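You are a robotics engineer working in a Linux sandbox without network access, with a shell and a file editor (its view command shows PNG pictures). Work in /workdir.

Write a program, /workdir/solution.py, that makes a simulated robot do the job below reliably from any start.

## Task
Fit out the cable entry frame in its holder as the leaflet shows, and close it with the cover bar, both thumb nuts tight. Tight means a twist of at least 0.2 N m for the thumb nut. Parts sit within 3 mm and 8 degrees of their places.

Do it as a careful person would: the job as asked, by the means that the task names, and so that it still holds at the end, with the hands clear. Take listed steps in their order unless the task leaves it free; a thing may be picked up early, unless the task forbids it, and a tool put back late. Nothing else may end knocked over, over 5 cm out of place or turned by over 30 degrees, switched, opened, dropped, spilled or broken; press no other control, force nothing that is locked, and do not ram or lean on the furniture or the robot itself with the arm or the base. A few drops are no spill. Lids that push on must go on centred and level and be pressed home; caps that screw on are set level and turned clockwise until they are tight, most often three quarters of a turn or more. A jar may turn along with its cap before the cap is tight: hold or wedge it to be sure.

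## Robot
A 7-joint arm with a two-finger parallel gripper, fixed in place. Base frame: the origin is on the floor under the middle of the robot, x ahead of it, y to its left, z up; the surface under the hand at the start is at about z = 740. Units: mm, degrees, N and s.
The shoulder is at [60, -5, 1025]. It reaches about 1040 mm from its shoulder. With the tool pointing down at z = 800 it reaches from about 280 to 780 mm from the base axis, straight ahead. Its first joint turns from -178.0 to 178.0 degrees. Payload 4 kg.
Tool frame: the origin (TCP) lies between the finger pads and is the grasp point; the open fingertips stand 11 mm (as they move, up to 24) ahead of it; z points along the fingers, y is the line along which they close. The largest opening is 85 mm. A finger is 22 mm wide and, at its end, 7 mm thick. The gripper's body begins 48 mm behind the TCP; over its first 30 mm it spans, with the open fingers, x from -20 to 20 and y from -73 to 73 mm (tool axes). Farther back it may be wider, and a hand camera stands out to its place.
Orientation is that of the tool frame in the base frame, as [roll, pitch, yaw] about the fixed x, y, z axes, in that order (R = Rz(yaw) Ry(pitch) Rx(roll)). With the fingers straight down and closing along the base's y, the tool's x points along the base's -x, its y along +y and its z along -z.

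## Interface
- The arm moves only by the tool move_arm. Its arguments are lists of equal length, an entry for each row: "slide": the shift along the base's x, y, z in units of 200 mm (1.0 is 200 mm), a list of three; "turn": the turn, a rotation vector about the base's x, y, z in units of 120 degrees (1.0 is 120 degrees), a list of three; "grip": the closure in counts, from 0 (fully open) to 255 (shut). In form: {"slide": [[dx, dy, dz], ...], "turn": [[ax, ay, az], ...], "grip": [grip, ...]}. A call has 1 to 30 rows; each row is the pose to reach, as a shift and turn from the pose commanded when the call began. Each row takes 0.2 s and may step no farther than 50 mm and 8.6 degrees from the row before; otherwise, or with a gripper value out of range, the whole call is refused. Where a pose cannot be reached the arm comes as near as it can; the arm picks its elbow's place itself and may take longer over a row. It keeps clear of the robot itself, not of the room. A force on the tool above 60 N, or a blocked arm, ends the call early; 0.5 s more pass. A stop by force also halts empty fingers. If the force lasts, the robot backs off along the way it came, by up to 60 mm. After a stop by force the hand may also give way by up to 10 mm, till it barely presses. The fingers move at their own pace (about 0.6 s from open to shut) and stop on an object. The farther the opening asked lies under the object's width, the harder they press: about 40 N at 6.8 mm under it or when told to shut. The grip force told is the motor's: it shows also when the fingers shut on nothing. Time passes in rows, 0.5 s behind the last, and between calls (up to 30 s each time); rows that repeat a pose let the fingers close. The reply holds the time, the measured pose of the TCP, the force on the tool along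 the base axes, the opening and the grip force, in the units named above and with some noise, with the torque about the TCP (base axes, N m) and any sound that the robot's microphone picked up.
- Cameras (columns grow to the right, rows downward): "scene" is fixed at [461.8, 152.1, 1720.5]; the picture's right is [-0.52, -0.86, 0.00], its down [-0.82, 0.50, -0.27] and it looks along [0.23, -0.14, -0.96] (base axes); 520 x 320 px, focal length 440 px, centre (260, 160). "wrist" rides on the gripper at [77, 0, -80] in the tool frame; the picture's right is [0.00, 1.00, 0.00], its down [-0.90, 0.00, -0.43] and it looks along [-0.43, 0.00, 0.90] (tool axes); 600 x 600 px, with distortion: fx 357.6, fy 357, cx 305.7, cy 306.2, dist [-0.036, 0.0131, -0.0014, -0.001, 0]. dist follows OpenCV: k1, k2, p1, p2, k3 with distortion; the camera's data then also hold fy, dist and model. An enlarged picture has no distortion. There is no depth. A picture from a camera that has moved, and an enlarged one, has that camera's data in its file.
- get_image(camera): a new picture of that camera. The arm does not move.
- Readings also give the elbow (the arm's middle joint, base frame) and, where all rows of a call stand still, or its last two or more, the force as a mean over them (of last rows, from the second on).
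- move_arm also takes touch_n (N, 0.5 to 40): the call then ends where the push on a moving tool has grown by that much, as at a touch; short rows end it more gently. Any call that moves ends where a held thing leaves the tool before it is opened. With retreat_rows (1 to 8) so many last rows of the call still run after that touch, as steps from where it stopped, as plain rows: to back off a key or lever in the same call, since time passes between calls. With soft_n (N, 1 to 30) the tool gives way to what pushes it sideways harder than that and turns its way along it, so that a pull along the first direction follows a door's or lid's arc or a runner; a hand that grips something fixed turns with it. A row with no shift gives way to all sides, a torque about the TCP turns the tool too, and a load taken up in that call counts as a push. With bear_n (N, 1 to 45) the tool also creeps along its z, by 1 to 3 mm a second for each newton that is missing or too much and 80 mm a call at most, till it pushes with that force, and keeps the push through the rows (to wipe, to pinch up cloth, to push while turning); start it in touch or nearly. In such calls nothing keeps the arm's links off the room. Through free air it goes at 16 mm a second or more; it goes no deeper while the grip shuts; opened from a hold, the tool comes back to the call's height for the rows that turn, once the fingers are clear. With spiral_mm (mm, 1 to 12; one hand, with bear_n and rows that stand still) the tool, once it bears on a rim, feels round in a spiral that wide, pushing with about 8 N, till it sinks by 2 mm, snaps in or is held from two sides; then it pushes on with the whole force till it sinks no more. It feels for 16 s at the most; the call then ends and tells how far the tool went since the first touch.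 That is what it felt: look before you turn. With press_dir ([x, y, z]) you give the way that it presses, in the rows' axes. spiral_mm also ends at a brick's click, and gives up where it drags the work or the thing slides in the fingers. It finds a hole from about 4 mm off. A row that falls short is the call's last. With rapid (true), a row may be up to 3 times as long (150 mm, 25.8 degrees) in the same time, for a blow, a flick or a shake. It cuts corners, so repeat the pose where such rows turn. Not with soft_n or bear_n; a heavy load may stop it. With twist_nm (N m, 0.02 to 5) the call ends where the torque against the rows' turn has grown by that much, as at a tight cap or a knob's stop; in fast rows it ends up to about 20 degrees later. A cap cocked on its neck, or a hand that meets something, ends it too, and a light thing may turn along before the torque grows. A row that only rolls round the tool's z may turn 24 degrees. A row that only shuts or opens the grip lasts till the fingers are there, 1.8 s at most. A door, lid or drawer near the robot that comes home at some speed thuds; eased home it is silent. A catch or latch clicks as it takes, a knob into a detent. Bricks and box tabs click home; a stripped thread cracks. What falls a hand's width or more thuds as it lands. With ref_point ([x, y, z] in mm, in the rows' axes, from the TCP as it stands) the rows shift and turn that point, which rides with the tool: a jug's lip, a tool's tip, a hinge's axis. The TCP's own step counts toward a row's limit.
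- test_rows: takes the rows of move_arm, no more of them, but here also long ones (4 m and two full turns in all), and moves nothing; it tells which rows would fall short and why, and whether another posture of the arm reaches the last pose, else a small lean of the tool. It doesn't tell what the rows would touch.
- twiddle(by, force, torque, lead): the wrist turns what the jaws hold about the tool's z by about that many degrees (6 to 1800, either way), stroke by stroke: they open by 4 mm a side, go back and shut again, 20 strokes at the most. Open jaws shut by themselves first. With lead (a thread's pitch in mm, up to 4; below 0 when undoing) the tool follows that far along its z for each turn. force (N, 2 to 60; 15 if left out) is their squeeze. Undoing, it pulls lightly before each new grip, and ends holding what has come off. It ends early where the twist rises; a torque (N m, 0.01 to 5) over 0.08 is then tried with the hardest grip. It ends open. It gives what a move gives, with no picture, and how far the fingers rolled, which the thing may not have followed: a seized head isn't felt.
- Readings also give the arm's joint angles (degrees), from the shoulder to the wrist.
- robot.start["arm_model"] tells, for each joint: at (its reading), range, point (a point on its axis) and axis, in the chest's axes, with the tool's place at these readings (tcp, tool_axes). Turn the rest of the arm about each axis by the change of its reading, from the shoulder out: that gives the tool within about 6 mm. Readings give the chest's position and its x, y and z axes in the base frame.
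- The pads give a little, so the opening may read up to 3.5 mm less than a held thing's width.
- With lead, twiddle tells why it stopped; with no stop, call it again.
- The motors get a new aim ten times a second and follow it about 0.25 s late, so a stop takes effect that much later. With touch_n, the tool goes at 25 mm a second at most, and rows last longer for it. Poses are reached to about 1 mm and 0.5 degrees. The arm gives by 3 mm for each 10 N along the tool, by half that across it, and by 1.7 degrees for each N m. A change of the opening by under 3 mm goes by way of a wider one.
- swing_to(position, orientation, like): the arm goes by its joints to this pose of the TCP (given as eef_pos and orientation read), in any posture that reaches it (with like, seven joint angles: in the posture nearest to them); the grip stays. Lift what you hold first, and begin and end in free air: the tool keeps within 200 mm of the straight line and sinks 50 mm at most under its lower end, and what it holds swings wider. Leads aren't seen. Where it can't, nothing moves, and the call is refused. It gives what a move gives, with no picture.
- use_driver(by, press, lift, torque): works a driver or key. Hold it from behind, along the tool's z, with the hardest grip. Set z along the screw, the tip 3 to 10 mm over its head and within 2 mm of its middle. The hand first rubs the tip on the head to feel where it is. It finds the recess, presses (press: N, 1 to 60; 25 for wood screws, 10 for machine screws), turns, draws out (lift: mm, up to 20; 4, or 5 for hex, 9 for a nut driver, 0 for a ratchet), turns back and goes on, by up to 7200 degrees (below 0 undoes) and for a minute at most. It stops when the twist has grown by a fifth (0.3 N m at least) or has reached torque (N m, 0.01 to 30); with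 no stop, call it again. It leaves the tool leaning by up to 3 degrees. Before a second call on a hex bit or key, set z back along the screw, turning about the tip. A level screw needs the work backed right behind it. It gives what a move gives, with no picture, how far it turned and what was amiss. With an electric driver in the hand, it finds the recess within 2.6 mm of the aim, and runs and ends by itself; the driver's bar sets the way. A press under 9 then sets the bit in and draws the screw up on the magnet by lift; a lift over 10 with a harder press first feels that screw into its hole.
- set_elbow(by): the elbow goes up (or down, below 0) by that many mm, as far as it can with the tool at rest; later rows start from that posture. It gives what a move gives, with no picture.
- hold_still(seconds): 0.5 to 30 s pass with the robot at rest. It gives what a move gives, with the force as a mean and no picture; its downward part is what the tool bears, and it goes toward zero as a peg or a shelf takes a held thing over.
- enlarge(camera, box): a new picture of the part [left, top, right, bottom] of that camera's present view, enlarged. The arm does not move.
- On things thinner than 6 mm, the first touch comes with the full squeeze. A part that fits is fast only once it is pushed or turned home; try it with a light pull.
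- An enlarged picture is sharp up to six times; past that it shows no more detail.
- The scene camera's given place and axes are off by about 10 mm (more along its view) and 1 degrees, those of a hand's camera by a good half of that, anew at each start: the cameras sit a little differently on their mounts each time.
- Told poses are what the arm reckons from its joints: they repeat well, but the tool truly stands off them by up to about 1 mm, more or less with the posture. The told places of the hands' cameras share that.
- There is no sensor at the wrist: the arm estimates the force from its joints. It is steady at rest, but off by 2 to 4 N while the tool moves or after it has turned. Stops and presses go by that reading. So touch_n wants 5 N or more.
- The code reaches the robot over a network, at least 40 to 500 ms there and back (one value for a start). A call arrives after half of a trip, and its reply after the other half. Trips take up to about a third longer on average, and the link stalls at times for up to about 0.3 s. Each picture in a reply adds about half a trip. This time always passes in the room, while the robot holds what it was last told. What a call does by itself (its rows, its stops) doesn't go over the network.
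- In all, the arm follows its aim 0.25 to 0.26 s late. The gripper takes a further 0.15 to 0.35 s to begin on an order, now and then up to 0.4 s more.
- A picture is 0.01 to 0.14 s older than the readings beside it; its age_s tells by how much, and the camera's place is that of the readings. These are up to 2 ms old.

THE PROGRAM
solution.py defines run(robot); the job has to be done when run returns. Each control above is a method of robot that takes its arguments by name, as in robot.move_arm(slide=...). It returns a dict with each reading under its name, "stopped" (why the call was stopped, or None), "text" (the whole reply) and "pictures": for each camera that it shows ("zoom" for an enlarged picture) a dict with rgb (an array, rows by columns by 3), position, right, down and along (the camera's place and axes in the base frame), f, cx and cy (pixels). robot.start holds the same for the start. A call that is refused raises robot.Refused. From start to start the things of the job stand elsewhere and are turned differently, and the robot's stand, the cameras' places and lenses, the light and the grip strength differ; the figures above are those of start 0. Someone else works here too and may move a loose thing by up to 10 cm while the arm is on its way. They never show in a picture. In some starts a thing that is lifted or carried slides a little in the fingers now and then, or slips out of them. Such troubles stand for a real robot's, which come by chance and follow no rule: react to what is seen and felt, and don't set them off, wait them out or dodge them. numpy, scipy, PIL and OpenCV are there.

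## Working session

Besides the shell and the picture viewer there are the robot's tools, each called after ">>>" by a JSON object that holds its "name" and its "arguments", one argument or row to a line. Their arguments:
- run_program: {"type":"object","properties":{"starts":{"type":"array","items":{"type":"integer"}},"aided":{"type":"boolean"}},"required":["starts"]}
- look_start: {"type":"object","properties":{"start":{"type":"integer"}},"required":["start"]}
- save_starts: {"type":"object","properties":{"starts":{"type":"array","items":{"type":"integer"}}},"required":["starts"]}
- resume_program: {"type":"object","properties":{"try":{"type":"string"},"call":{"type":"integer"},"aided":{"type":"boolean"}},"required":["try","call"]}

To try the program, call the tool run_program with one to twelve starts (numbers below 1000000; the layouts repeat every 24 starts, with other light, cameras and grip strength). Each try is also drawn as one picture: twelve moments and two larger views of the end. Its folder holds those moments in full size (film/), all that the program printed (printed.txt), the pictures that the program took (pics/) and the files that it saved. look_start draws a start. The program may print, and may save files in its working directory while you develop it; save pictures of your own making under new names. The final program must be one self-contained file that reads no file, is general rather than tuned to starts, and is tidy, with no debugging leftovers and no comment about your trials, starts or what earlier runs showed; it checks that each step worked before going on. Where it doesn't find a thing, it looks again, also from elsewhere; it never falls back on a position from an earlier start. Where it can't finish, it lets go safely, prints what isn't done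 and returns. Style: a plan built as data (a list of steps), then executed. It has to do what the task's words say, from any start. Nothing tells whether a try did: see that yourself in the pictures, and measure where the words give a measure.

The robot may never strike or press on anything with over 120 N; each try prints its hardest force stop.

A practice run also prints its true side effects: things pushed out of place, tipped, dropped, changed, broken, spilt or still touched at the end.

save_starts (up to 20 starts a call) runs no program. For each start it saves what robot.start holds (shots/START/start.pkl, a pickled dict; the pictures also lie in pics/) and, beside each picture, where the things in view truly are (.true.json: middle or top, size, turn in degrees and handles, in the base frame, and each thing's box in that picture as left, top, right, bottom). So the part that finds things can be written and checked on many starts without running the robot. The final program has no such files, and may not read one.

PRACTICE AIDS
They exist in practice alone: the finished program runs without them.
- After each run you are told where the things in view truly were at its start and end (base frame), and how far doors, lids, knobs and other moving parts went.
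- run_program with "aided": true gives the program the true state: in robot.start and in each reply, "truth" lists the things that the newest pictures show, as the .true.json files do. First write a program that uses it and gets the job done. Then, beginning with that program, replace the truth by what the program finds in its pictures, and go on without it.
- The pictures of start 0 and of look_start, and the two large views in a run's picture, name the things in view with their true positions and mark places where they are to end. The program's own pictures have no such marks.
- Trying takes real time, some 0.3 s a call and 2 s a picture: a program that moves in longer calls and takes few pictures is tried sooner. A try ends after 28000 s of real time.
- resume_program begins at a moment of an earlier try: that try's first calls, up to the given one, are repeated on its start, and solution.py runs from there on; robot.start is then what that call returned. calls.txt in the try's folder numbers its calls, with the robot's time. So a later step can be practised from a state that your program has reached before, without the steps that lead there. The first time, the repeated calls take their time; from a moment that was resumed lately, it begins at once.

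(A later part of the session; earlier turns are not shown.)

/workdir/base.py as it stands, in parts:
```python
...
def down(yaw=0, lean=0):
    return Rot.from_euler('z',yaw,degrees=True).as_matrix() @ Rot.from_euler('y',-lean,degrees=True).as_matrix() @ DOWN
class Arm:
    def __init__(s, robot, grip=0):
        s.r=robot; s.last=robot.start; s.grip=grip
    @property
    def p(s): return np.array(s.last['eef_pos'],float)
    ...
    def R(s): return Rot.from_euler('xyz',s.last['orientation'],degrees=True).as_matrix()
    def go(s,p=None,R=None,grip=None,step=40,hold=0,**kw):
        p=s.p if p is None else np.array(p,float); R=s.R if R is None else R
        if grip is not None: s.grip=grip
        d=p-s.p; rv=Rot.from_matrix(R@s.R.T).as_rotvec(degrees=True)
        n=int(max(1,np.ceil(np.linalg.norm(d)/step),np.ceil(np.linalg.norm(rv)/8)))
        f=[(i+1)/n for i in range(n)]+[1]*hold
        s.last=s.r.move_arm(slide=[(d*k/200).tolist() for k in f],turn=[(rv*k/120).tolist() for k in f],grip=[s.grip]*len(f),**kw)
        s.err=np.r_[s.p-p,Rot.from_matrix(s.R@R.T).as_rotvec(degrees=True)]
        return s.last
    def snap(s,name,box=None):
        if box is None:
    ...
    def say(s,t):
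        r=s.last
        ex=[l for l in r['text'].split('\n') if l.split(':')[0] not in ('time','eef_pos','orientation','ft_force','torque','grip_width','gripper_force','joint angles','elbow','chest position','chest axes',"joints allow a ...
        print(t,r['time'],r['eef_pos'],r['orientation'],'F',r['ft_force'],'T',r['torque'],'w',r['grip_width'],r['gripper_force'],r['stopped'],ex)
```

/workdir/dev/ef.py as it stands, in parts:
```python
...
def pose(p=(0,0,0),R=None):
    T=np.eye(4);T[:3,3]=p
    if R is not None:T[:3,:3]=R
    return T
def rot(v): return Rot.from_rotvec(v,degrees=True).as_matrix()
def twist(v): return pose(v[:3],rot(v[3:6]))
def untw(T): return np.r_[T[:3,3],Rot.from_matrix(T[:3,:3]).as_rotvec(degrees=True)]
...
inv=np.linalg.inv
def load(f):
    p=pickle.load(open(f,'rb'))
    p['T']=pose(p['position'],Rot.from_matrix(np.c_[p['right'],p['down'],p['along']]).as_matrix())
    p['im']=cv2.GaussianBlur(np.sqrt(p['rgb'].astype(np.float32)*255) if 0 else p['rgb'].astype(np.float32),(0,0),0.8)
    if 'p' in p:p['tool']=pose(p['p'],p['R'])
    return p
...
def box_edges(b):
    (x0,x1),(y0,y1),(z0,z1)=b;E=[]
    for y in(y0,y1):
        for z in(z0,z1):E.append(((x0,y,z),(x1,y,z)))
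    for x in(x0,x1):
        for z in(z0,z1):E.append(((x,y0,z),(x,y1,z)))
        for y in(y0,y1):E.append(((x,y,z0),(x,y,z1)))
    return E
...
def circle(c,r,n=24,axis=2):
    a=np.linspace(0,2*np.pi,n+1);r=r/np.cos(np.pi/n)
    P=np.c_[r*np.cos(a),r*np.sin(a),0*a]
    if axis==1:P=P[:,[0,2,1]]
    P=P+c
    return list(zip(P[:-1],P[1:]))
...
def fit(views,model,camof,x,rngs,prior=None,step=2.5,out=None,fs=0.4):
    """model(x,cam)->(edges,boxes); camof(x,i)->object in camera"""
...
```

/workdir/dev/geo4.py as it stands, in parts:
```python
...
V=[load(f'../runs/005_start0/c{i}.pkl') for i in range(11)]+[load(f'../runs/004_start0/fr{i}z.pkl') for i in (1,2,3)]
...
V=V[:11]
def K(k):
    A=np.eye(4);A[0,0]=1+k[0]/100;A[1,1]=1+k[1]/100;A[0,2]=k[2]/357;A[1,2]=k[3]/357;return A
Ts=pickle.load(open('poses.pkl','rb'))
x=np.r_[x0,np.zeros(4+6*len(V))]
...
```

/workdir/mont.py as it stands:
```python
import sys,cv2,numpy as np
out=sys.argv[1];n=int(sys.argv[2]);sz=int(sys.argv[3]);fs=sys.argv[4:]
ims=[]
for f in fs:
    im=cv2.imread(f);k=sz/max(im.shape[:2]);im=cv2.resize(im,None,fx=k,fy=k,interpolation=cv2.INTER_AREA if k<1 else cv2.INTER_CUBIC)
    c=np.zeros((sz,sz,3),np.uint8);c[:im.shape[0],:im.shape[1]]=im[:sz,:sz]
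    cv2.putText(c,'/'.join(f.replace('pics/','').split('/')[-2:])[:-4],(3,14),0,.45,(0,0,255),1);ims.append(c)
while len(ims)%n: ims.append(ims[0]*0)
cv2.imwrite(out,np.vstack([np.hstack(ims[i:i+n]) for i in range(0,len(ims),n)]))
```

```bash
cd /workdir/dev && python3 - <<'E'
s=open('geo4.py').read()
s=s[:s.index("Ts=pickle")]
s+='''
import ef
for gam in (1,2.2):
  for v in V: v['im']=cv2.GaussianBlur((v['rgb'].astype(np.float32)/255)**gam*255*(1 if gam==1 else 2),(0,0),0.8)
  x=np.r_[x0,np.zeros(16)]
  x=fit(V,model,lambda x,i:K(0*x[n:n+4])@inv(V[i]['T']@C@twist(x[n+4:n+10]))@F@twist(x[n+10:]),x,[4,3,2,2],prior=lambda x:np.r_[np.tile((x[:n]-x0)*W/10,50),x[n:n+4]],step=3)
  print(dict(zip(N,x.round(2).tolist())),untw(C@twist(x[n+4:n+10])),untw(F@twist(x[n+10:])))
'''
open('geo5.py','w').write(s)
E
python3 geo5.py
cat > geo6.py <<'E'
from ef import *
C=twist([-2.17,-2.37,2.03,0.15,0.13,0.81])
for nm,c,yaw,W in [('grey',(526,192),-128,21),('blue',(507,-55),-56,21),('green',(671,231),-65,10.5),('red',(590,-186),-72,10.5)]:
    v=load(f'../runs/004_start0/{nm}z.pkl')
    def model(x,cam):
        b,gy,h,hy=x[:4]
        B=[((-b,b),(-hy,hy),(0,h)),((-W,W),(gy,hy),(0,h)),((-W,W),(-hy,-gy),(0,h))]
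        E=[e for e in box_edges(B[0]) if e[0][2]==e[1][2]]
        for sx in(-1,1):
            for sy in(-1,1):
                E+=[e for e in box_edges((sorted((sx*b,sx*W)),sorted((sy*gy,sy*hy)),(0,h))) if max(abs(e[0][0]),abs(e[1][0]))==W]
        return E,B
    x0=np.r_[W-3,7.7,2*W,10,np.zeros(6)]
    T=inv(v['T']@C)@pose([c[0],c[1]+1.5,740],rot([0,0,yaw]))
    x=fit([v],model,lambda x,i:T@twist(x[4:]),x0,[12,8],step=1,prior=lambda x:np.tile((x-x0)*[9,9,9,9,0,0,1,9,9,0],20))
    x=fit([v],model,lambda x,i:T@twist(x[4:]),x,[5,4,3,2],step=.7,out=nm,prior=lambda x:np.tile((x-x0)*[.1,.1,.1,.1,0,0,0,2,2,0],20))
    print(nm,x)
v=load('../runs/004_start0/barz.pkl')
def model(x,cam):
    B=[((-74,74),(-x[0],x[0]),(-x[1],0))]
    return box_edges(B[0])+circle([x[2],0,0],x[4],16)+circle([x[3],0,0],x[4],16),B
x0=np.r_[10,11,-66,66,3.7,np.zeros(6)];T=inv(v['T']@C)@pose([761,259.5,767],rot([0,0,-61]))
print(fit([v],model,lambda x,i:T@twist(x[5:]),x0,[8,5,3,2],step=1,out='bar',prior=lambda x:np.tile((x-x0)*[.1,.1,.1,.1,.1,0,0,0,2,2,0],20)))
E
python3 geo6.py;  python3 ../mont.py ../pics/m1.png 3 600 blue0.png red0.png bar0.png
```

```text
median 0.17595940852276298 8639
{'px': 99.71, 'py': 39.34, 'pz': 8.0, 'wx': 81.59, 'wy': 19.75, 'wz': 20.99, 'lx': 32.2, 'ly0': -35.64, 'ly1': -24.45, 'hy': 9.76, 'a': -61.91, 'b': 53.46, 'ta': -58.32, 'tb': 50.15, 'ty': 6.55, 'top': 67.46, 'floor': 25.31, 'd0': -20.12, 'd1': -12.57, 'd2': 4.52, 'd3': 12.04, 'dz': 60.0, 's0': -66.26, 's1': 66.21, 'sr': 3.01, 'tr': 1.97, 'dt': 65.66, 'dty': 5.31, 'sz': 93.85, 'lz': 9.93} [-1.59 -3.26  2.74 -0.06 -0.09  1.44] [690.15  51.81 739.51   0.14   0.1  -90.53]
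median 0.18366967155329733 8270
{'px': 99.46, 'py': 39.32, 'pz': 8.0, 'wx': 81.53, 'wy': 19.72, 'wz': 20.83, 'lx': 32.14, 'ly0': -35.61, 'ly1': -24.5, 'hy': 9.82, 'a': -61.99, 'b': 53.33, 'ta': -58.37, 'tb': 50.06, 'ty': 6.6, 'top': 67.35, 'floor': 25.3, 'd0': -20.16, 'd1': -12.64, 'd2': 4.4, 'd3': 11.9, 'dz': 60.0, 's0': -66.29, 's1': 66.22, 'sr': 2.94, 'tr': 1.95, 'dt': 67.9, 'dty': 5.28, 'sz': 93.73, 'lz': 9.73} [-1.67 -3.2   2.66 -0.05 -0.07  1.46] [690.15  51.68 739.66   0.08   0.06 -90.55]
median 0.1844218842313389 505
median 0.05632549276134521 607
grey [18.46  7.47 41.92 10.04 -0.21 -0.16  1.65  0.01 -0.    0.2 ]
median 0.2910629444432607 487
median 0.05860121493964083 603
blue [18.4   7.61 42.39  9.77 -0.01 -0.2   2.16  0.   -0.13  0.06]
median 0.19479886126165985 416
median 0.07101107383831602 523
green [ 7.96  8.26 20.98  9.81 -0.42 -0.29  2.76  0.02 -0.03 -0.21]
median 0.1756514939863223 415
median 0.09708839633028943 501
red [ 7.98  7.59 20.81  9.94  0.46  0.46  2.32  0.02 -0.06  0.49]
median 0.03945358440716541 754
[  9.83  10.55 -66.23  66.06   3.64  -0.84  -0.62   2.39   0.02   0.02  -0.02]
```

View /workdir/pics/m1.png

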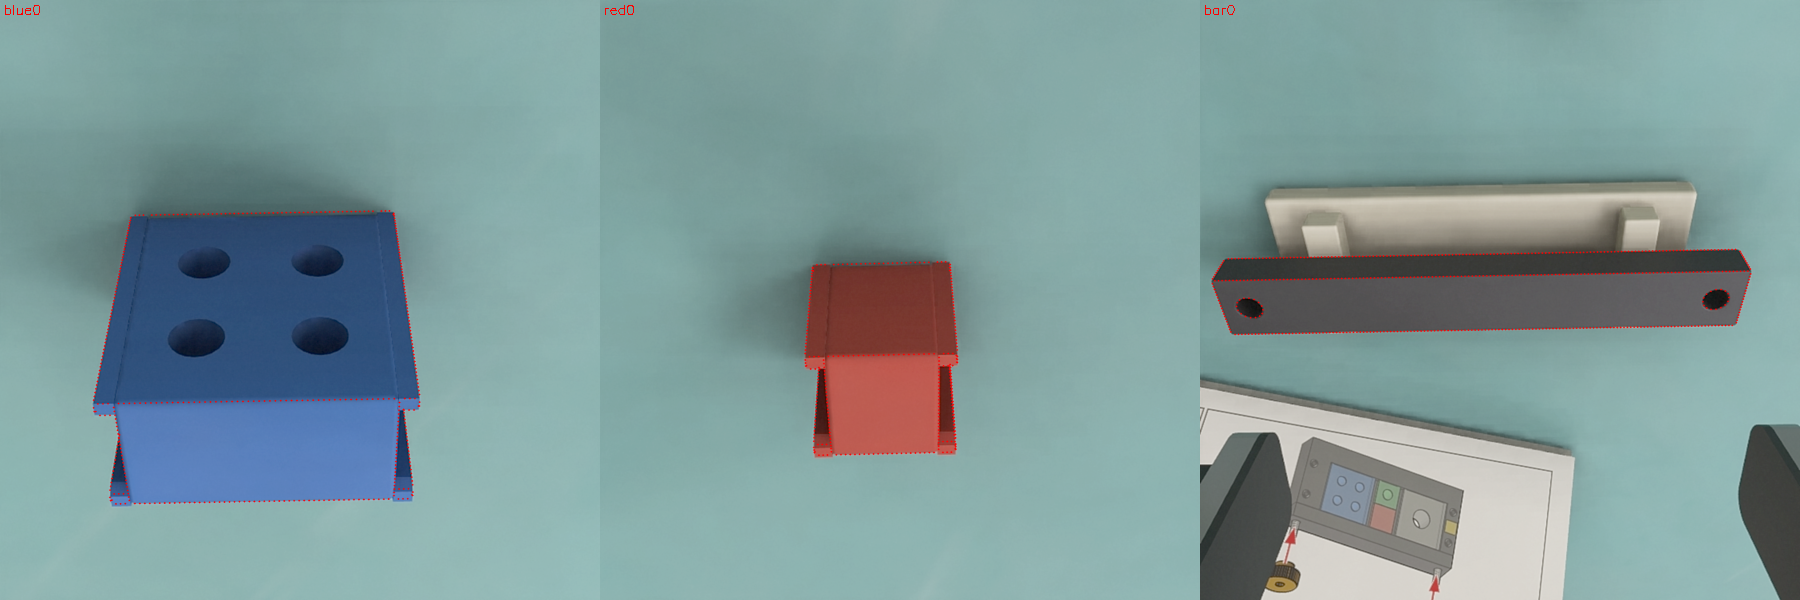

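```bash
cd /workdir; cat base.py > solution.py; cat >> solution.py <<'E'
def run(robot):
    a=Arm(robot)
    a.go([690,89,880],down(-90,0),hold=2)
    c=np.array([690,89,880.])
    def rel(d,n=1,hold=1,**kw):
        nonlocal c
        d=np.array(d,float);f=[(i+1)/n for i in range(n)]+[1]*hold
        a.last=robot.move_arm(slide=[(d*k/200).tolist() for k in f],turn=[[0,0,0]]*len(f),grip=[0]*len(f),**kw);c=c+d
        print(d,a.p-c,Rot.from_matrix(a.R@down(-90).T).as_rotvec(degrees=True),a.last['ft_force'],a.last['time'])
    for d in [[0,0,0]]*2+[[0,.1,0]]*4+[[0,.3,0]]*4+[[0,-.3,0]]*4+[[0,1,0]]*3+[[0,0,-2]]*4+[[0,0,2]]*4: rel(d)
    for i in range(4): rel([0,0,-12],3,touch_n=8); rel([0,0,12],1)
    for i in range(3):
        a.last=robot.hold_still(seconds=1);print(a.p-c,a.last['ft_force'],a.last.get('mean force'))
    print(robot.test_rows(slide=[[.725,.95,-.5]],turn=[[0,0,0]],grip=[0]))
    print(robot.test_rows(slide=[[0,0,-.1]],turn=[[0,0,0]],grip=[0]))
E
```

```text
(no output)
```

>>> {"name": "run_program", "arguments": {
  "starts": [0],
  "aided": true
}}

```text
start 0: the program ran to its end; ended at 43 s after 39 calls; force stops 0; side effects: none; picture: runs/006_start0/film.png
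truly, at the start (base frame, mm): large grey grommet middle [526.0, 192.0, 761.0], turned -128.0 degrees; large blue grommet middle [507.0, -55.0, 761.0], turned -56.0 degrees; small green grommet middle [671.0, 231.0, 750.0], turned -65.0 degrees; small red grommet middle [590.0, -186.0, 750.0], turned -72.0 degrees; cover bar middle [761.0, 258.0, 761.0], turned -61.0 degrees; thumb nut middle [754.0, -101.0, 755.0], turned -106.0 degrees; thumb nut middle [739.0, -155.0, 755.0], turned -106.0 degrees; entry frame middle [690.0, 50.0, 790.0], turned -90.0 degrees
truly, at the end (base frame, mm): large grey grommet middle [526.0, 192.0, 761.0], turned -128.0 degrees; large blue grommet middle [507.0, -55.0, 761.0], turned -56.0 degrees; small green grommet middle [671.0, 231.0, 750.0], turned -65.0 degrees; small red grommet middle [590.0, -186.0, 750.0], turned -72.0 degrees; cover bar middle [761.0, 258.0, 761.0], turned -61.0 degrees; thumb nut middle [754.0, -101.0, 755.0], turned -106.0 degrees; thumb nut middle [739.0, -155.0, 755.0], turned -106.0 degrees; entry frame middle [690.0, 50.0, 790.0], turned -90.0 degrees; bar rest middle [761.0, 258.0, 748.0], turned -61.0 degrees; nut board middle [746.0, -128.0, 748.0], turned -106.0 degrees; leaflet middle [965.0, 149.0, 873.0], turned -79.0 degrees
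755.0], 'size': [26.0, 26.0, 15.0], 'yaw': -106.0, 'tilt': 0, 'foot_top_z': [748.0, 763.0]}, {'name': 'thumb nut', 'centre': [739.0, -155.0, 755.0], 'size': [26.0, 26.0, 15.0], 'yaw': -106.0, 'tilt': 0, 'foot_top_z': [748.0, 763.0]}, {'name': 'entry frame', 'centre': [690.0, 50.0, 790.0], 'size': [148.0, 20.0, 84.0], 'yaw': -90.0, 'tilt': 0, 'foot_top_z': [748.0, 832.0]}, {'name': 'bar rest', 'centre': [761.0, 258.0, 748.0], 'size': [124.0, 48.0, 16.0], 'yaw': -61.0, 'tilt': 0, 'foot_top_z': [740.0, 756.0]}, {'name': 'nut board', 'centre': [746.0, -128.0, 748.0], 'size': [104.0, 48.0, 17.0], 'yaw': -106.0, 'tilt': 0, 'foot_top_z': [740.0, 757.0]}, {'name': 'leaflet', 'centre': [965.0, 149.0, 873.0], 'size': [420.0, 193.0, 265.0], 'yaw': -79.0, 'tilt': 0, 'foot_top_z': [740.0, 1005.0]}], 'pictures': {}}
{'stopped': None, 'text': 'every row is in reach', 'every row is in reach': '', 'truth': [{'name': 'large grey grommet', 'centre': [526.0, 192.0, 761.0], 'size': [42.0, 20.0, 42.0], 'yaw': -128.0, 'tilt': 0, 'foot_top_z': [740.0, 782.0]}, {'name': 'large blue grommet', 'centre': [507.0, -55.0, 761.0], 'size': [42.0, 20.0, 42.0], 'yaw': -56.0, 'tilt': 0, 'foot_top_z': [740.0, 782.0]}, {'name': 'small green grommet', 'centre': [671.0, 231.0, 750.0], 'size': [21.0, 20.0, 21.0], 'yaw': -65.0, 'tilt': 0, 'foot_top_z': [740.0, 761.0]}, {'name': 'small red grommet', 'centre': [590.0, -186.0, 750.0], 'size': [21.0, 20.0, 21.0], 'yaw': -72.0, 'tilt': 0, 'foot_top_z': [740.0, 761.0]}, {'name': 'cover bar', 'centre': [761.0, 258.0, 761.0], 'size': [148.0, 20.0, 11.0], 'yaw': -61.0, 'tilt': 0, 'foot_top_z': [756.0, 767.0]}, {'name': 'thumb nut', 'centre': [754.0, -101.0, 755.0], 'size': [26.0, 26.0, 15.0], 'yaw': -106.0, 'tilt': 0, 'foot_top_z': [748.0, 763.0]}, {'name': 'thumb nut',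 'centre': [739.0, -155.0, 755.0], 'size': [26.0, 26.0, 15.0], 'yaw': -106.0, 'tilt': 0, 'foot_top_z': [748.0, 763.0]}, {'name': 'entry frame', 'centre': [690.0, 50.0, 790.0], 'size': [148.0, 20.0, 84.0], 'yaw': -90.0, 'tilt': 0, 'foot_top_z': [748.0, 832.0]}, {'name': 'bar rest', 'centre': [761.0, 258.0, 748.0], 'size': [124.0, 48.0, 16.0], 'yaw': -61.0, 'tilt': 0, 'foot_top_z': [740.0, 756.0]}, {'name': 'nut board', 'centre': [746.0, -128.0, 748.0], 'size': [104.0, 48.0, 17.0], 'yaw': -106.0, 'tilt': 0, 'foot_top_z': [740.0, 757.0]}, {'name': 'leaflet', 'centre': [965.0, 149.0, 873.0], 'size': [420.0, 193.0, 265.0], 'yaw': -79.0, 'tilt': 0, 'foot_top_z': [740.0, 1005.0]}], 'pictures': {}}
```

```bash
cd /workdir; head -12 runs/006_start0/printed.txt
```

```text
[0. 0. 0.] [-0.2  0.1 -0.6] [ 0.  -0.1  0.1] [-1.1, -0.8, 0.9] 4.4
[0. 0. 0.] [-0.2  0.1 -0.6] [ 0.  -0.2  0.1] [-0.9, -0.7, 1.1] 5.4
[0.  0.1 0. ] [-0.2  0.1 -0.6] [ 0.  -0.2  0.1] [-1.0, -0.8, 1.4] 6.4
[0.  0.1 0. ] [-0.2 -0.1 -0.6] [ 0.  -0.2  0.1] [-0.9, -0.7, 1.5] 7.4
[0.  0.1 0. ] [-0.2 -0.2 -0.6] [ 0.  -0.2  0.1] [-1.0, -0.7, 1.4] 8.4
[0.  0.1 0. ] [-0.2 -0.2 -0.6] [ 0.  -0.2  0.1] [-1.1, -0.6, 1.4] 9.5
[0.  0.3 0. ] [-0.2 -0.6 -0.6] [ 0.  -0.2  0.1] [-1.1, -0.8, 1.3] 10.5
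[0.  0.3 0. ] [-0.1  0.1 -0.5] [ 0.  -0.1  0.1] [-0.7, -1.2, 1.6] 11.5
[0.  0.3 0. ] [-0.1 -0.2 -0.4] [ 0.  -0.2  0.1] [-1.3, -0.8, 1.6] 12.5
[0.  0.3 0. ] [-0.5  0.  -0.2] [ 0.  -0.2  0.1] [-1.3, -1.6, 2.0] 13.5
[ 0.  -0.3  0. ] [-0.5  0.3 -0.4] [ 0.  -0.1  0.1] [-1.2, -1.7, 1.8] 14.5
[ 0.  -0.3  0. ] [-0.5  0.6 -0.4] [ 0.  -0.2  0.1] [-1.2, -1.9, 1.6] 15.5
```

```bash
cd /workdir; sed -n 13,38p runs/006_start0/printed.txt | cut -c1-420
```

```text
[ 0.  -0.3  0. ] [ 0.2  0.1 -0.5] [ 0.  -0.1  0.1] [-1.4, -0.8, 1.5] 16.5
[ 0.  -0.3  0. ] [-0.1 -0.4 -0.3] [ 0.  -0.2  0.1] [-2.2, -0.1, 2.0] 17.6
[0. 1. 0.] [-0.2  0.4 -0.2] [ 0.  -0.1  0.1] [-1.1, -0.8, 2.6] 18.6
[0. 1. 0.] [-0.2 -0.7 -0.1] [ 0.  -0.2  0.1] [-1.1, -0.8, 2.1] 19.6
[0. 1. 0.] [-0.5 -0.2  0.1] [ 0.  -0.2  0.1] [-1.2, -1.6, 2.0] 20.6
[ 0.  0. -2.] [-0.5 -0.4 -0.1] [ 0.  -0.1  0.1] [-1.4, -2.4, 2.6] 21.6
[ 0.  0. -2.] [-0.2 -0.3  0. ] [ 0.  -0.1  0.1] [-0.8, -1.6, 1.6] 22.6
[ 0.  0. -2.] [-0.4 -0.2 -0.1] [ 0.  -0.1  0.1] [-0.5, -1.5, 2.9] 23.6
[ 0.  0. -2.] [-0.2 -0.2 -0.1] [ 0.  -0.1  0.1] [0.0, -2.0, 2.7] 24.6
[0. 0. 2.] [-0.1 -0.2  0.2] [ 0.  -0.2  0.1] [-1.3, -1.9, 0.8] 25.6
[0. 0. 2.] [-0.2 -0.2 -0.1] [ 0.  -0.2  0.1] [-1.1, -1.0, 0.6] 26.6
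[0. 0. 2.] [-0.2 -0.3  0.3] [ 0.  -0.2  0.1] [-0.9, -1.0, 1.3] 27.7
[0. 0. 2.] [-0.3 -0.3  0.4] [ 0.  -0.2  0.1] [-2.0, -0.7, 1.0] 28.7
[  0.   0. -12.] [-0.3 -0.4 -0.6] [ 0.  -0.1  0.1] [0.9, -0.2, 0.5] 30.1
[ 0.  0. 12.] [-0.3  0.5 -0.1] [ 0.  -0.2  0.1] [0.1, -2.1, 1.0] 31.1
[  0.   0. -12.] [-0.2 -0.3 -0.4] [ 0.  -0.1  0.1] [1.7, 2.4, 1.7] 32.5
[ 0.  0. 12.] [ 0.   0.4 -0.2] [ 0.  -0.2  0.1] [1.8, 1.1, -0.8] 33.5
[  0.   0. -12.] [-0.1 -0.2 -0.4] [ 0.  -0.1  0.1] [-2.0, 0.3, 0.6] 34.9
[ 0.  0. 12.] [-0.1 -0.4  0.5] [ 0.  -0.2  0.1] [-2.5, 1.6, -0.5] 36.0
[  0.   0. -12.] [-0.4 -0.4 -0.2] [ 0.  -0.1  0.1] [0.6, -1.2, 1.5] 37.4
[ 0.  0. 12.] [-0.2  0.3 -0.3] [ 0.  -0.1  0.1] [2.4, -0.7, 0.3] 38.4
[-0.1  0.2 -0.1] [2.7, -1.0, -0.2] [2.72, -0.89, -0.32]
[-0.1  0.2 -0.1] [2.5, -1.3, -0.2] [2.47, -1.1, -0.19]
[-0.1  0.2 -0.1] [3.0, -0.9, -0.1] [2.9, -0.98, -0.23]
{'stopped': None, 'text': 'would fall short: row 1 (row 1: joint 4 at its end (1 is at the shoulder); short by 128.0 mm and 0.0 degrees; no clear posture reaches the last pose from here; it does with the tool turned by [0.0, -30.0, 0.0] degrees about the base axes)', 'would fall short': 'row 1 (row 1: joint 4 at its end (1 is at the shoulder); short by 128.0 mm and 0.0 degrees; no clear posture reaches the last pose 
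{'stopped': None, 'text': 'every row is in reach', 'every row is in reach': '', 'truth': [{'name': 'large grey grommet', 'centre': [526.0, 192.0, 761.0], 'size': [42.0, 20.0, 42.0], 'yaw': -128.0, 'tilt': 0, 'foot_top_z': [740.0, 782.0]}, {'name': 'large blue grommet', 'centre': [507.0, -55.0, 761.0], 'size': [42.0, 20.0, 42.0], 'yaw': -56.0, 'tilt': 0, 'foot_top_z': [740.0, 782.0]}, {'name': 'small green grommet', '
```

```bash
cd /workdir; python3 - <<'E'
s=open('base.py').read()
s=s.replace("s.grip=grip\n    @property","s.grip=grip; s.cp=s.p; s.cR=s.R\n    @property",1)
s=s.replace("p=s.p if p is None else np.array(p,float); R=s.R if R is None else R","p=s.cp if p is None else np.array(p,float); R=s.cR if R is None else R")
s=s.replace("d=p-s.p; rv=Rot.from_matrix(R@s.R.T)","d=p-s.cp; rv=Rot.from_matrix(R@s.cR.T)")
s=s.replace("        return s.last\n","        s.cp,s.cR=p,R\n        if s.last['stopped'] or 'bear_n' in kw or 'out of reach' in s.last['text']: s.cp,s.cR=s.p,s.R\n        return s.last\n",1)
open('base.py','w').write(s)
E
cat base.py > solution.py; cat >> solution.py <<'E'
def run(robot):
    a=Arm(robot)
    T={t['name']:t for t in robot.start['truth']}
    off=np.array([-.3,.9,0])
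    for n,bx,z0,tip in [('large grey grommet',-39.1,763,10),('small green grommet',-4,763,4),('small red grommet',-4,784,4),('large blue grommet',31.1,763,10),('cover bar',0,805,-1)]:
        t=T[n];c=np.array(t['centre'])+off;k=n.split()[1];foot=t['foot_top_z'][0]
        R=down(t['yaw'])
        if k=='bar': R=R@Rot.from_euler('x',-6,degrees=True).as_matrix(); print(R)
        g=np.array([c[0],c[1],foot+tip])-R[:,2]*23.5
        a.go(g-R[:,2]*110-[20*(k=='bar'),0,0],R,grip=130); a.say('over')
        a.go(g-R[:,2]*50,hold=1); a.snap(k+'_pre',[185,190,425,430])
        a.go(g,touch_n=10,step=5); a.say('down')
        a.go(grip=255,hold=2); a.say('shut')
        a.go(g+[-20*(k=='bar'),0,60],hold=1); a.snap(k+'_held',[185,260,425,500] if k!='bar' else [0,0,600,600])
        top=805 if k!='bar' else 832
        a.go([a.cp[0]-20*(k=='bar'),a.cp[1],880])
        q=np.array([690,50-bx,0])+off
        a.go(q+[0,0,880],down(-90))
        a.go(q+[0,0,top+4+tip+23.5],hold=2); a.say('above')
        a.snap(k+'_abz',[185,260,425,500]); a.snap(k+'_ab',[55,60,555,560])
        a.go(q+[0,0,z0-3+tip+23.5],touch_n=8,step=3); a.say('in'); print('want',z0+tip+23.5)
        a.snap(k+'_in',[55,60,555,560]); a.say('rest')
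        a.go(grip=165,hold=2); a.say('open')
        a.go(q+[0,0,880],hold=1); a.say('up')
        r=a.snap(k+'_after',[55,60,555,560]); print([x for x in r['truth'] if x['name']==n])
E
```

```text
(no output)
```

>>> {"name": "run_program", "arguments": {
  "starts": [0],
  "aided": true
}}

```text
start 0: the program ran to its end; ended at 140 s after 115 calls; force stops 0; side effects: none; picture: runs/007_start0/film.png
truly, at the start (base frame, mm): large grey grommet middle [526.0, 192.0, 761.0], turned -128.0 degrees; large blue grommet middle [507.0, -55.0, 761.0], turned -56.0 degrees; small green grommet middle [671.0, 231.0, 750.0], turned -65.0 degrees; small red grommet middle [590.0, -186.0, 750.0], turned -72.0 degrees; cover bar middle [761.0, 258.0, 761.0], turned -61.0 degrees; thumb nut middle [754.0, -101.0, 755.0], turned -106.0 degrees; thumb nut middle [739.0, -155.0, 755.0], turned -106.0 degrees; entry frame middle [690.0, 50.0, 790.0], turned -90.0 degrees
truly, at the end (base frame, mm): large grey grommet middle [690.0, 88.0, 785.0], turned -91.0 degrees; large blue grommet middle [690.0, 19.0, 785.0], turned -90.0 degrees; cover bar middle [690.0, 49.0, 811.0], turned -90.0 degrees; thumb nut middle [739.0, -155.0, 755.0], turned -106.0 degrees; entry frame middle [690.0, 50.0, 790.0], turned -90.0 degrees; nut board middle [746.0, -128.0, 748.0], turned -106.0 degrees; bar rest middle [761.0, 258.0, 748.0], turned -61.0 degrees; leaflet middle [965.0, 149.0, 873.0], turned -79.0 degrees
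] [-180.0, 0.1, 89.8] F [-2.3, -0.8, 1.1] T [0.08, -0.34, 0.14] w 20.0 40.4 stopped in row 17: the force on the tool changed by as much as was asked; the commanded pose now lies on the row's line, as far along as the tool got ["stopped in row 17: the force on the tool changed by as much as was asked; the commanded pose now lies on the row's line, as far along as the tool got"]
want 796.5
rest 109.4 [689.3, 19.9, 797.4] [-180.0, 0.1, 89.8] F [-2.0, -1.0, 0.7] T [0.04, -0.28, 0.17] w 20.0 39.6 None ['mean force: [-2.06, -1.02, 0.82]']
open 111.0 [689.3, 19.9, 797.4] [-180.0, 0.1, 89.8] F [-2.1, -0.8, 0.4] T [0.08, -0.28, 0.14] w 29.6 0.1 None ['mean force: [-1.98, -0.88, 0.54]']
up 112.4 [689.6, 20.0, 880.2] [-180.0, 0.1, 89.8] F [-1.3, -0.4, -1.1] T [0.12, -0.18, 0.15] w 29.6 0.1 None []
[{'name': 'large blue grommet', 'centre': [690.0, 19.0, 785.0], 'size': [42.0, 20.0, 42.0], 'yaw': -90.0, 'tilt': 0, 'foot_top_z': [764.0, 806.0]}]
[[-0.48  0.87  0.09]
 [ 0.87  0.48  0.05]
 [ 0.    0.1  -0.99]]
over 115.5 [728.1, 251.0, 887.2] [174.3, 0.2, 119.0] F [-1.7, 0.4, -1.5] T [0.05, -0.14, 0.12] w 41.6 0.1 None []
down 120.7 [758.2, 256.8, 778.1] [174.1, 0.1, 119.0] F [-0.1, 0.2, 0.3] T [-0.04, -0.1, -0.19] w 41.6 0.2 None []
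shut 122.3 [758.9, 257.4, 777.6] [174.1, 0.0, 119.0] F [0.2, -0.7, -0.1] T [0.16, -0.11, -0.15] w 20.8 39.8 None ['mean force: [-0.03, -0.42, 0.29]']
above 129.0 [689.7, 50.8, 858.4] [-180.0, -0.1, 89.9] F [1.0, -0.9, 0.3] T [0.29, 0.17, -0.08] w 20.0 39.6 None ['mean force: [1.5, -0.52, -0.6]']
in 134.9 [689.7, 50.3, 829.2] [-180.0, -0.1, 89.9] F [-0.4, -1.0, 2.4] T [0.09, -0.09, 0.04] w 20.0 39.9 stopped in row 12: the force on the tool changed by as much as was asked; the commanded pose now lies on the row's line, as far along as the tool got ["stopped in row 12: the force on the tool changed by as much as was asked; the commanded pose now lies on the row's line, as far along as the tool got"]
want 827.5
rest 136.2 [689.8, 50.3, 829.2] [-180.0, -0.1, 89.9] F [-0.7, -0.9, 1.9] T [0.0, -0.15, 0.06] w 20.0 39.8 None ['mean force: [-0.6, -0.94, 2.03]']
open 137.8 [689.8, 50.3, 829.2] [-180.0, -0.1, 89.9] F [-0.5, -2.0, 0.9] T [0.1, -0.19, 0.02] w 30.4 0.0 None ['mean force: [-0.47, -1.53, 1.3]']
up 139.0 [689.8, 51.0, 880.3] [179.9, -0.1, 89.9] F [1.3, -0.4, -2.0] T [-0.09, 0.23, -0.11] w 30.4 0.0 None []
[{'name': 'cover bar', 'centre': [690.0, 49.0, 811.0], 'size': [148.0, 20.0, 11.0], 'yaw': -90.0, 'tilt': 0, 'foot_top_z': [806.0, 817.0]}]
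```

```bash
cd /workdir; head -36 runs/007_start0/printed.txt | cut -c1-260; cd runs/007_start0; python3 ../../mont.py ../../pics/m1.png 5 380 {grey,green,red,blue,bar}_held.png {grey,green,red,blue,bar}_ab.png {grey,green,red,blue,bar}_after.png
```

```text
over 4.0 [525.4, 193.2, 882.8] [179.9, 0.1, 51.9] F [-2.4, -1.2, 3.6] T [0.2, -0.3, 0.2] w 42.0 0.0 None []
down 9.1 [526.1, 193.5, 773.3] [-180.0, 0.1, 51.9] F [-0.5, -0.8, -0.9] T [0.06, -0.05, -0.11] w 42.0 0.1 None []
shut 10.7 [525.6, 193.4, 773.5] [-180.0, 0.1, 51.9] F [-0.3, -1.0, -1.6] T [0.05, -0.13, 0.04] w 20.0 39.9 None ['mean force: [-0.4, -0.86, -1.19]']
above 18.6 [689.6, 90.4, 842.4] [-179.9, 0.0, 89.9] F [0.6, -0.1, -1.2] T [-0.25, 0.08, -0.16] w 20.0 39.6 None ['mean force: [0.25, -0.13, -1.68]']
in 25.3 [689.5, 90.3, 802.2] [-179.9, 0.2, 89.8] F [-0.8, -1.1, -0.7] T [0.3, -0.23, 0.02] w 20.0 39.7 stopped in row 17: the force on the tool changed by as much as was asked; the commanded pose now lies on the row's line, as far along as the tool got ["stopp
want 796.5
rest 26.6 [689.6, 90.3, 802.2] [-179.9, 0.2, 89.8] F [-0.9, -1.3, -0.5] T [0.39, -0.25, 0.0] w 20.0 39.5 None ['mean force: [-0.94, -1.28, -0.39]']
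open 28.2 [689.6, 90.3, 802.2] [-179.9, 0.2, 89.8] F [-0.7, -1.1, -0.9] T [0.32, -0.19, 0.01] w 29.6 0.2 None ['mean force: [-0.68, -1.23, -0.61]']
up 29.4 [689.6, 90.4, 880.1] [180.0, 0.2, 89.8] F [-0.8, 1.0, -0.3] T [-0.06, -0.03, -0.14] w 29.6 0.0 None []
[{'name': 'large grey grommet', 'centre': [690.0, 89.0, 785.0], 'size': [42.0, 20.0, 42.0], 'yaw': -90.0, 'tilt': 0, 'foot_top_z': [764.0, 806.0]}]
over 32.4 [671.3, 232.6, 877.8] [179.9, -0.1, 115.1] F [-0.6, 0.4, 0.0] T [0.11, -0.14, 0.06] w 41.6 0.0 None []
down 37.5 [671.1, 231.6, 767.0] [180.0, -0.1, 115.0] F [-1.1, -1.9, 0.9] T [0.33, -0.04, 0.22] w 41.6 0.0 None []
shut 39.1 [671.1, 231.7, 767.3] [180.0, -0.1, 115.0] F [0.4, -1.1, 0.1] T [0.21, 0.2, 0.1] w 20.0 39.8 None ['mean force: [0.09, -1.35, 0.29]']
above 45.7 [690.0, 54.7, 836.4] [179.9, -0.2, 90.0] F [-0.5, -0.6, 2.1] T [0.19, 0.02, 0.3] w 20.0 39.6 None ['mean force: [-0.38, -0.84, 1.82]']
in 52.4 [690.1, 54.6, 790.8] [179.9, -0.1, 90.0] F [-0.1, -0.8, 4.6] T [-0.01, 0.32, -0.18] w 20.0 39.7 None []
want 790.5
rest 53.6 [690.2, 54.6, 790.8] [179.9, -0.1, 90.0] F [0.1, -0.9, 4.4] T [0.01, 0.29, -0.12] w 20.0 39.7 None ['mean force: [0.08, -0.91, 4.46]']
open 55.5 [690.0, 54.6, 790.8] [179.9, -0.2, 90.0] F [1.5, -0.5, -0.7] T [0.04, 0.21, -0.06] w 30.4 0.1 None ['mean force: [1.52, -0.42, -0.29]']
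up 56.9 [690.0, 54.3, 880.7] [179.9, -0.2, 90.0] F [0.2, -0.7, -1.1] T [0.0, 0.0, -0.12] w 30.4 0.1 None []
[{'name': 'small green grommet', 'centre': [690.0, 54.0, 774.0], 'size': [21.0, 20.0, 21.0], 'yaw': -90.0, 'tilt': 0, 'foot_top_z': [764.0, 785.0]}]
over 60.2 [590.0, -184.6, 877.9] [179.5, -0.4, 108.3] F [-0.4, -1.1, -2.0] T [0.09, -0.18, -0.22] w 42.4 0.1 None []
down 65.4 [589.6, -185.1, 766.7] [179.8, -0.3, 108.1] F [0.0, -1.1, 3.1] T [0.07, 0.03, 0.14] w 42.4 0.1 None []
shut 67.2 [589.6, -185.0, 767.5] [179.8, -0.3, 108.1] F [-1.5, -1.9, 2.4] T [0.2, -0.33, 0.09] w 20.0 39.6 None ['mean force: [-1.22, -1.56, 2.57]']
above 74.5 [689.9, 54.9, 836.4] [179.8, -0.3, 90.3] F [0.3, -0.5, 1.6] T [0.04, -0.03, 0.11] w 20.0 39.6 None ['mean force: [0.08, -0.59, 1.36]']
in 80.1 [690.5, 54.8, 812.1] [179.8, -0.3, 90.3] F [-0.5, -2.4, 1.7] T [0.41, 0.06, -0.02] w 20.0 39.8 stopped in row 10: the force on the tool changed by as much as was asked; the commanded pose now lies on the row's line, as far along as the tool got ["stopp
want 811.5
rest 81.4 [690.5, 54.8, 812.1] [179.8, -0.3, 90.3] F [-0.6, -2.4, 1.4] T [0.39, 0.01, -0.02] w 20.0 39.9 None ['mean force: [-0.53, -2.41, 1.43]']
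open 83.1 [690.5, 54.8, 812.1] [179.8, -0.3, 90.3] F [-0.6, -2.0, 1.4] T [0.31, 0.0, -0.09] w 30.4 0.0 None ['mean force: [-0.66, -2.3, 1.38]']
up 84.3 [688.9, 54.8, 880.8] [179.8, -0.3, 90.3] F [1.6, 0.1, -0.5] T [0.16, 0.25, -0.01] w 30.4 0.0 None []
[{'name': 'small red grommet', 'centre': [691.0, 53.0, 795.0], 'size': [21.0, 20.0, 21.0], 'yaw': -90.0, 'tilt': 0, 'foot_top_z': [785.0, 806.0]}]
over 87.5 [505.5, -55.0, 883.3] [180.0, 0.2, 123.9] F [-0.5, -0.2, -0.1] T [0.08, -0.03, -0.09] w 42.4 0.1 None []
down 92.6 [506.5, -54.4, 772.7] [-179.8, 0.2, 124.0] F [-0.2, -0.8, -0.8] T [0.23, 0.05, -0.16] w 42.4 0.0 None []
shut 94.6 [506.7, -54.4, 773.2] [-179.8, 0.2, 124.0] F [0.3, -1.3, -1.9] T [0.21, 0.14, -0.26] w 20.0 40.1 None ['mean force: [-0.03, -1.18, -1.49]']
above 101.1 [688.8, 19.5, 842.1] [-180.0, 0.1, 89.7] F [0.2, -1.6, -0.8] T [0.22, 0.1, -0.22] w 20.0 40.1 None ['mean force: [-0.04, -1.62, -2.32]']
in 108.1 [689.3, 19.9, 797.4] [-180.0, 0.1, 89.8] F [-2.3, -0.8, 1.1] T [0.08, -0.34, 0.14] w 20.0 40.4 stopped in row 17: the force on the tool changed by as much as was asked; the commanded pose now lies on the row's line, as far along as the tool got ["stop
want 796.5
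```

View /workdir/pics/m1.png

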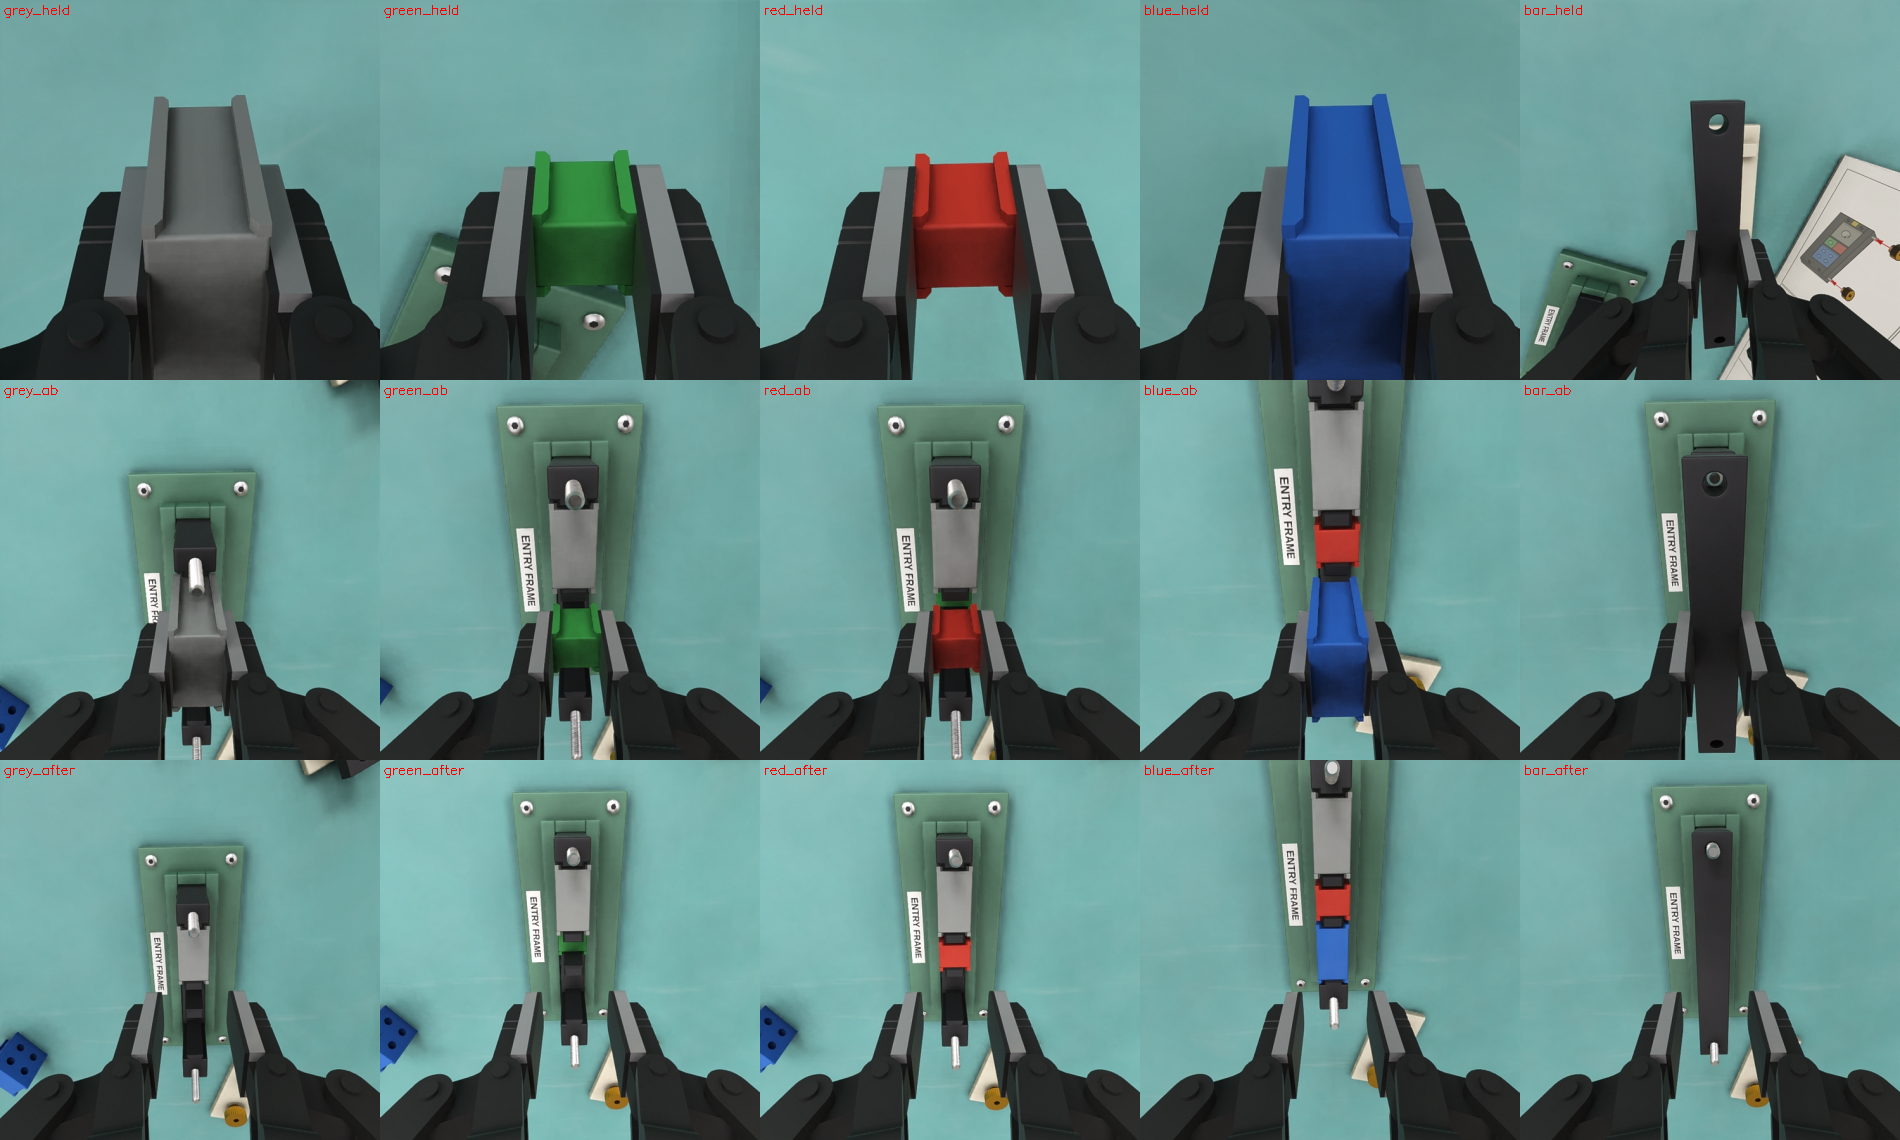

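```bash
cd /workdir; sed -i "s/r\['gripper_force'\],r\['stopped'\],ex)/r['gripper_force'],[e[:30] if e.startswith('stopped in row') else e for e in ex])/" base.py; cat base.py > solution.py; cat >> solution.py <<'E'
def run(robot):
    a=Arm(robot,165)
    off=np.array([-.3,.9,0])
    def tr(k): 
        r=a.snap(k,[185,260,425,500]); print([(x['centre'],x['yaw'],x['tilt'],x['foot_top_z']) for x in r['truth'] if x['name']=='thumb nut'])
    for k,c,bx in [('n1',[754,-101,0],-66),('n2',[739,-155,0],66)]:
        g=c+off+[0,0,775.5]
        a.go(g+[0,0,105],down(-90),grip=120)
        a.go(g+[0,0,50],hold=1); a.snap(k+'_pre',[185,190,425,430])
        a.go(g,touch_n=10,step=5); a.say('down')
        a.go(grip=255,hold=2); a.say('shut')
        a.go(g+[0,0,105],hold=1); tr(k+'_held')
        q=np.array([690,50-bx,0])+off
        a.go(q+[0,0,880],down(-90))
        a.go(q+[0,0,832+27.5+4],hold=2); a.say('above')
        tr(k+'_abz'); a.snap(k+'_ab',[55,60,555,560])
        a.go(q+[0,0,850],touch_n=6,step=1.5); a.say('in'); tr(k+'_in')
        for i in range(6):
            a.last=r=robot.twiddle(by=360 if i==0 else 1800,lead=1,torque=0.35); a.say('tw'); print(r['stopped'],r['joint angles'],list(r.keys())[12:])
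            tr(k+f'_t{i}')
            if r['stopped']: break
        a.cp,a.cR=a.p,a.R; a.grip=140
        a.go(a.cp+[0,0,50],hold=1); a.go(R=down(-90)); a.say('up')
        a.snap(k+'_after',[55,60,555,560])
E
```

```text
(no output)
```

>>> {"name": "resume_program", "arguments": {
  "try": "007_start0",
  "call": 115,
  "aided": true
}}

```text
start 0: the program ran to its end; ended at 406 s after 59 calls; force stops 0; side effects: entry nut on the floor; picture: runs/008_start0/film.png
truly, at the start (base frame, mm): large grey grommet middle [526.0, 192.0, 761.0], turned -128.0 degrees; large blue grommet middle [507.0, -55.0, 761.0], turned -56.0 degrees; small green grommet middle [671.0, 231.0, 750.0], turned -65.0 degrees; small red grommet middle [590.0, -186.0, 750.0], turned -72.0 degrees; cover bar middle [761.0, 258.0, 761.0], turned -61.0 degrees; thumb nut middle [754.0, -101.0, 755.0], turned -106.0 degrees; thumb nut middle [739.0, -155.0, 755.0], turned -106.0 degrees; entry frame middle [690.0, 50.0, 790.0], turned -90.0 degrees
truly, at the end (base frame, mm): large grey grommet middle [690.0, 89.0, 785.0], turned -90.0 degrees; large blue grommet middle [690.0, 19.0, 785.0], turned -90.0 degrees; cover bar middle [690.0, 50.0, 811.0], turned -90.0 degrees; thumb nut middle [690.0, 116.0, 824.0], turned -135.0 degrees; entry frame middle [690.0, 50.0, 790.0], turned -90.0 degrees; nut board middle [746.0, -128.0, 748.0], turned -105.0 degrees; leaflet middle [965.0, 149.0, 873.0], turned -79.0 degrees; bar rest middle [761.0, 258.0, 748.0], turned -61.0 degrees
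0 [688.4, 117.3, 845.1] [179.4, 0.1, -169.5] F [0.9, 1.3, -0.7] T [-0.21, -0.12, 0.0] w 38.4 0.0 ['mean force: [0.65, 1.21, -0.85]', 'fingers rolled: 900.0', 'strokes: 6']
None [24.0, 57.6, 34.9, 56.6, -30.9, 73.6, -163.4] ['chest position', 'chest axes', 'fingers rolled', 'strokes', 'truth', 'pictures']
[([690.0, 116.0, 825.0], -3.0, 0, [817.0, 832.0]), ([738.0, -155.0, 755.0], -105.0, 0, [748.0, 763.0])]
tw 344.8 [689.6, 115.9, 845.0] [-179.7, 0.5, -60.9] F [0.3, 0.8, 1.4] T [-0.1, -0.02, 0.14] w 38.4 0.1 ['mean force: [0.11, 0.54, 1.54]', 'fingers rolled: 119.0', 'strokes: 3', 'stopped: the twist at the wrist rose to the torque asked for']
the twist at the wrist rose to the torque asked for [15.0, 55.2, 12.2, 55.8, -11.3, 69.8, -64.9] ['chest position', 'chest axes', 'fingers rolled', 'strokes', 'truth', 'pictures']
[([690.0, 116.0, 824.0], -135.0, 0, [817.0, 832.0]), ([738.0, -155.0, 755.0], -105.0, 0, [748.0, 763.0])]
up 351.8 [690.2, 115.6, 895.3] [-179.7, 0.2, 89.9] F [-1.1, 0.2, 0.1] T [-0.13, -0.26, 0.09] w 38.4 0.0 []
down 360.3 [739.7, -154.0, 775.8] [-179.7, 0.1, 89.8] F [-0.6, 2.1, 0.1] T [-0.28, -0.1, 0.13] w 45.2 0.1 []
shut 361.9 [739.6, -154.1, 775.7] [-179.7, 0.1, 89.8] F [-1.1, 2.7, 0.2] T [-0.36, 0.01, 0.19] w 25.2 39.3 ['mean force: [-1.02, 2.69, 0.05]']
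[([690.0, 116.0, 824.0], -135.0, 0, [817.0, 832.0]), ([739.0, -155.0, 861.0], -105.0, 1, [853.0, 869.0])]
above 368.7 [690.6, -15.5, 863.4] [-179.8, 0.0, 89.8] F [1.2, 0.7, -0.3] T [-0.11, 0.25, 0.06] w 25.2 40.2 ['mean force: [0.58, 0.75, -0.78]']
[([690.0, 116.0, 824.0], -135.0, 0, [817.0, 832.0]), ([690.0, -13.0, 843.0], -105.0, 4, [835.0, 852.0])]
in 373.4 [690.6, -14.6, 860.0] [-179.8, 0.0, 89.8] F [-1.4, -0.9, 0.0] T [0.09, -0.12, -0.17] w 25.2 40.7 ['stopped in row 7: the force on']
[([690.0, 116.0, 824.0], -135.0, 0, [817.0, 832.0]), ([691.0, -12.0, 840.0], -105.0, 4, [831.0, 849.0])]
tw 399.1 [691.2, -13.5, 856.7] [-180.0, 0.3, -0.2] F [-0.4, -0.3, 1.7] T [0.15, -0.18, -0.09] w 0.0 32.0 ['mean force: [-0.27, -0.3, 1.79]', 'heard: thud', 'fingers rolled: 270.0', 'strokes: 2', 'stopped: the grip shut on nothing']
the grip shut on nothing [-0.7, 53.4, 1.5, 56.9, -1.3, 70.0, 1.9] ['chest position', 'chest axes', 'heard', 'fingers rolled', 'strokes', 'truth', 'pictures']
[([690.0, 116.0, 824.0], -135.0, 0, [817.0, 832.0]), ([2016.0, -2029.0, 13.0], -54.0, 90, [-4.0, 30.0])]
up 404.6 [691.2, -13.6, 905.9] [179.9, 0.1, 90.1] F [-1.0, -0.1, -0.6] T [-0.03, -0.06, -0.02] w 38.8 0.1 []
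```

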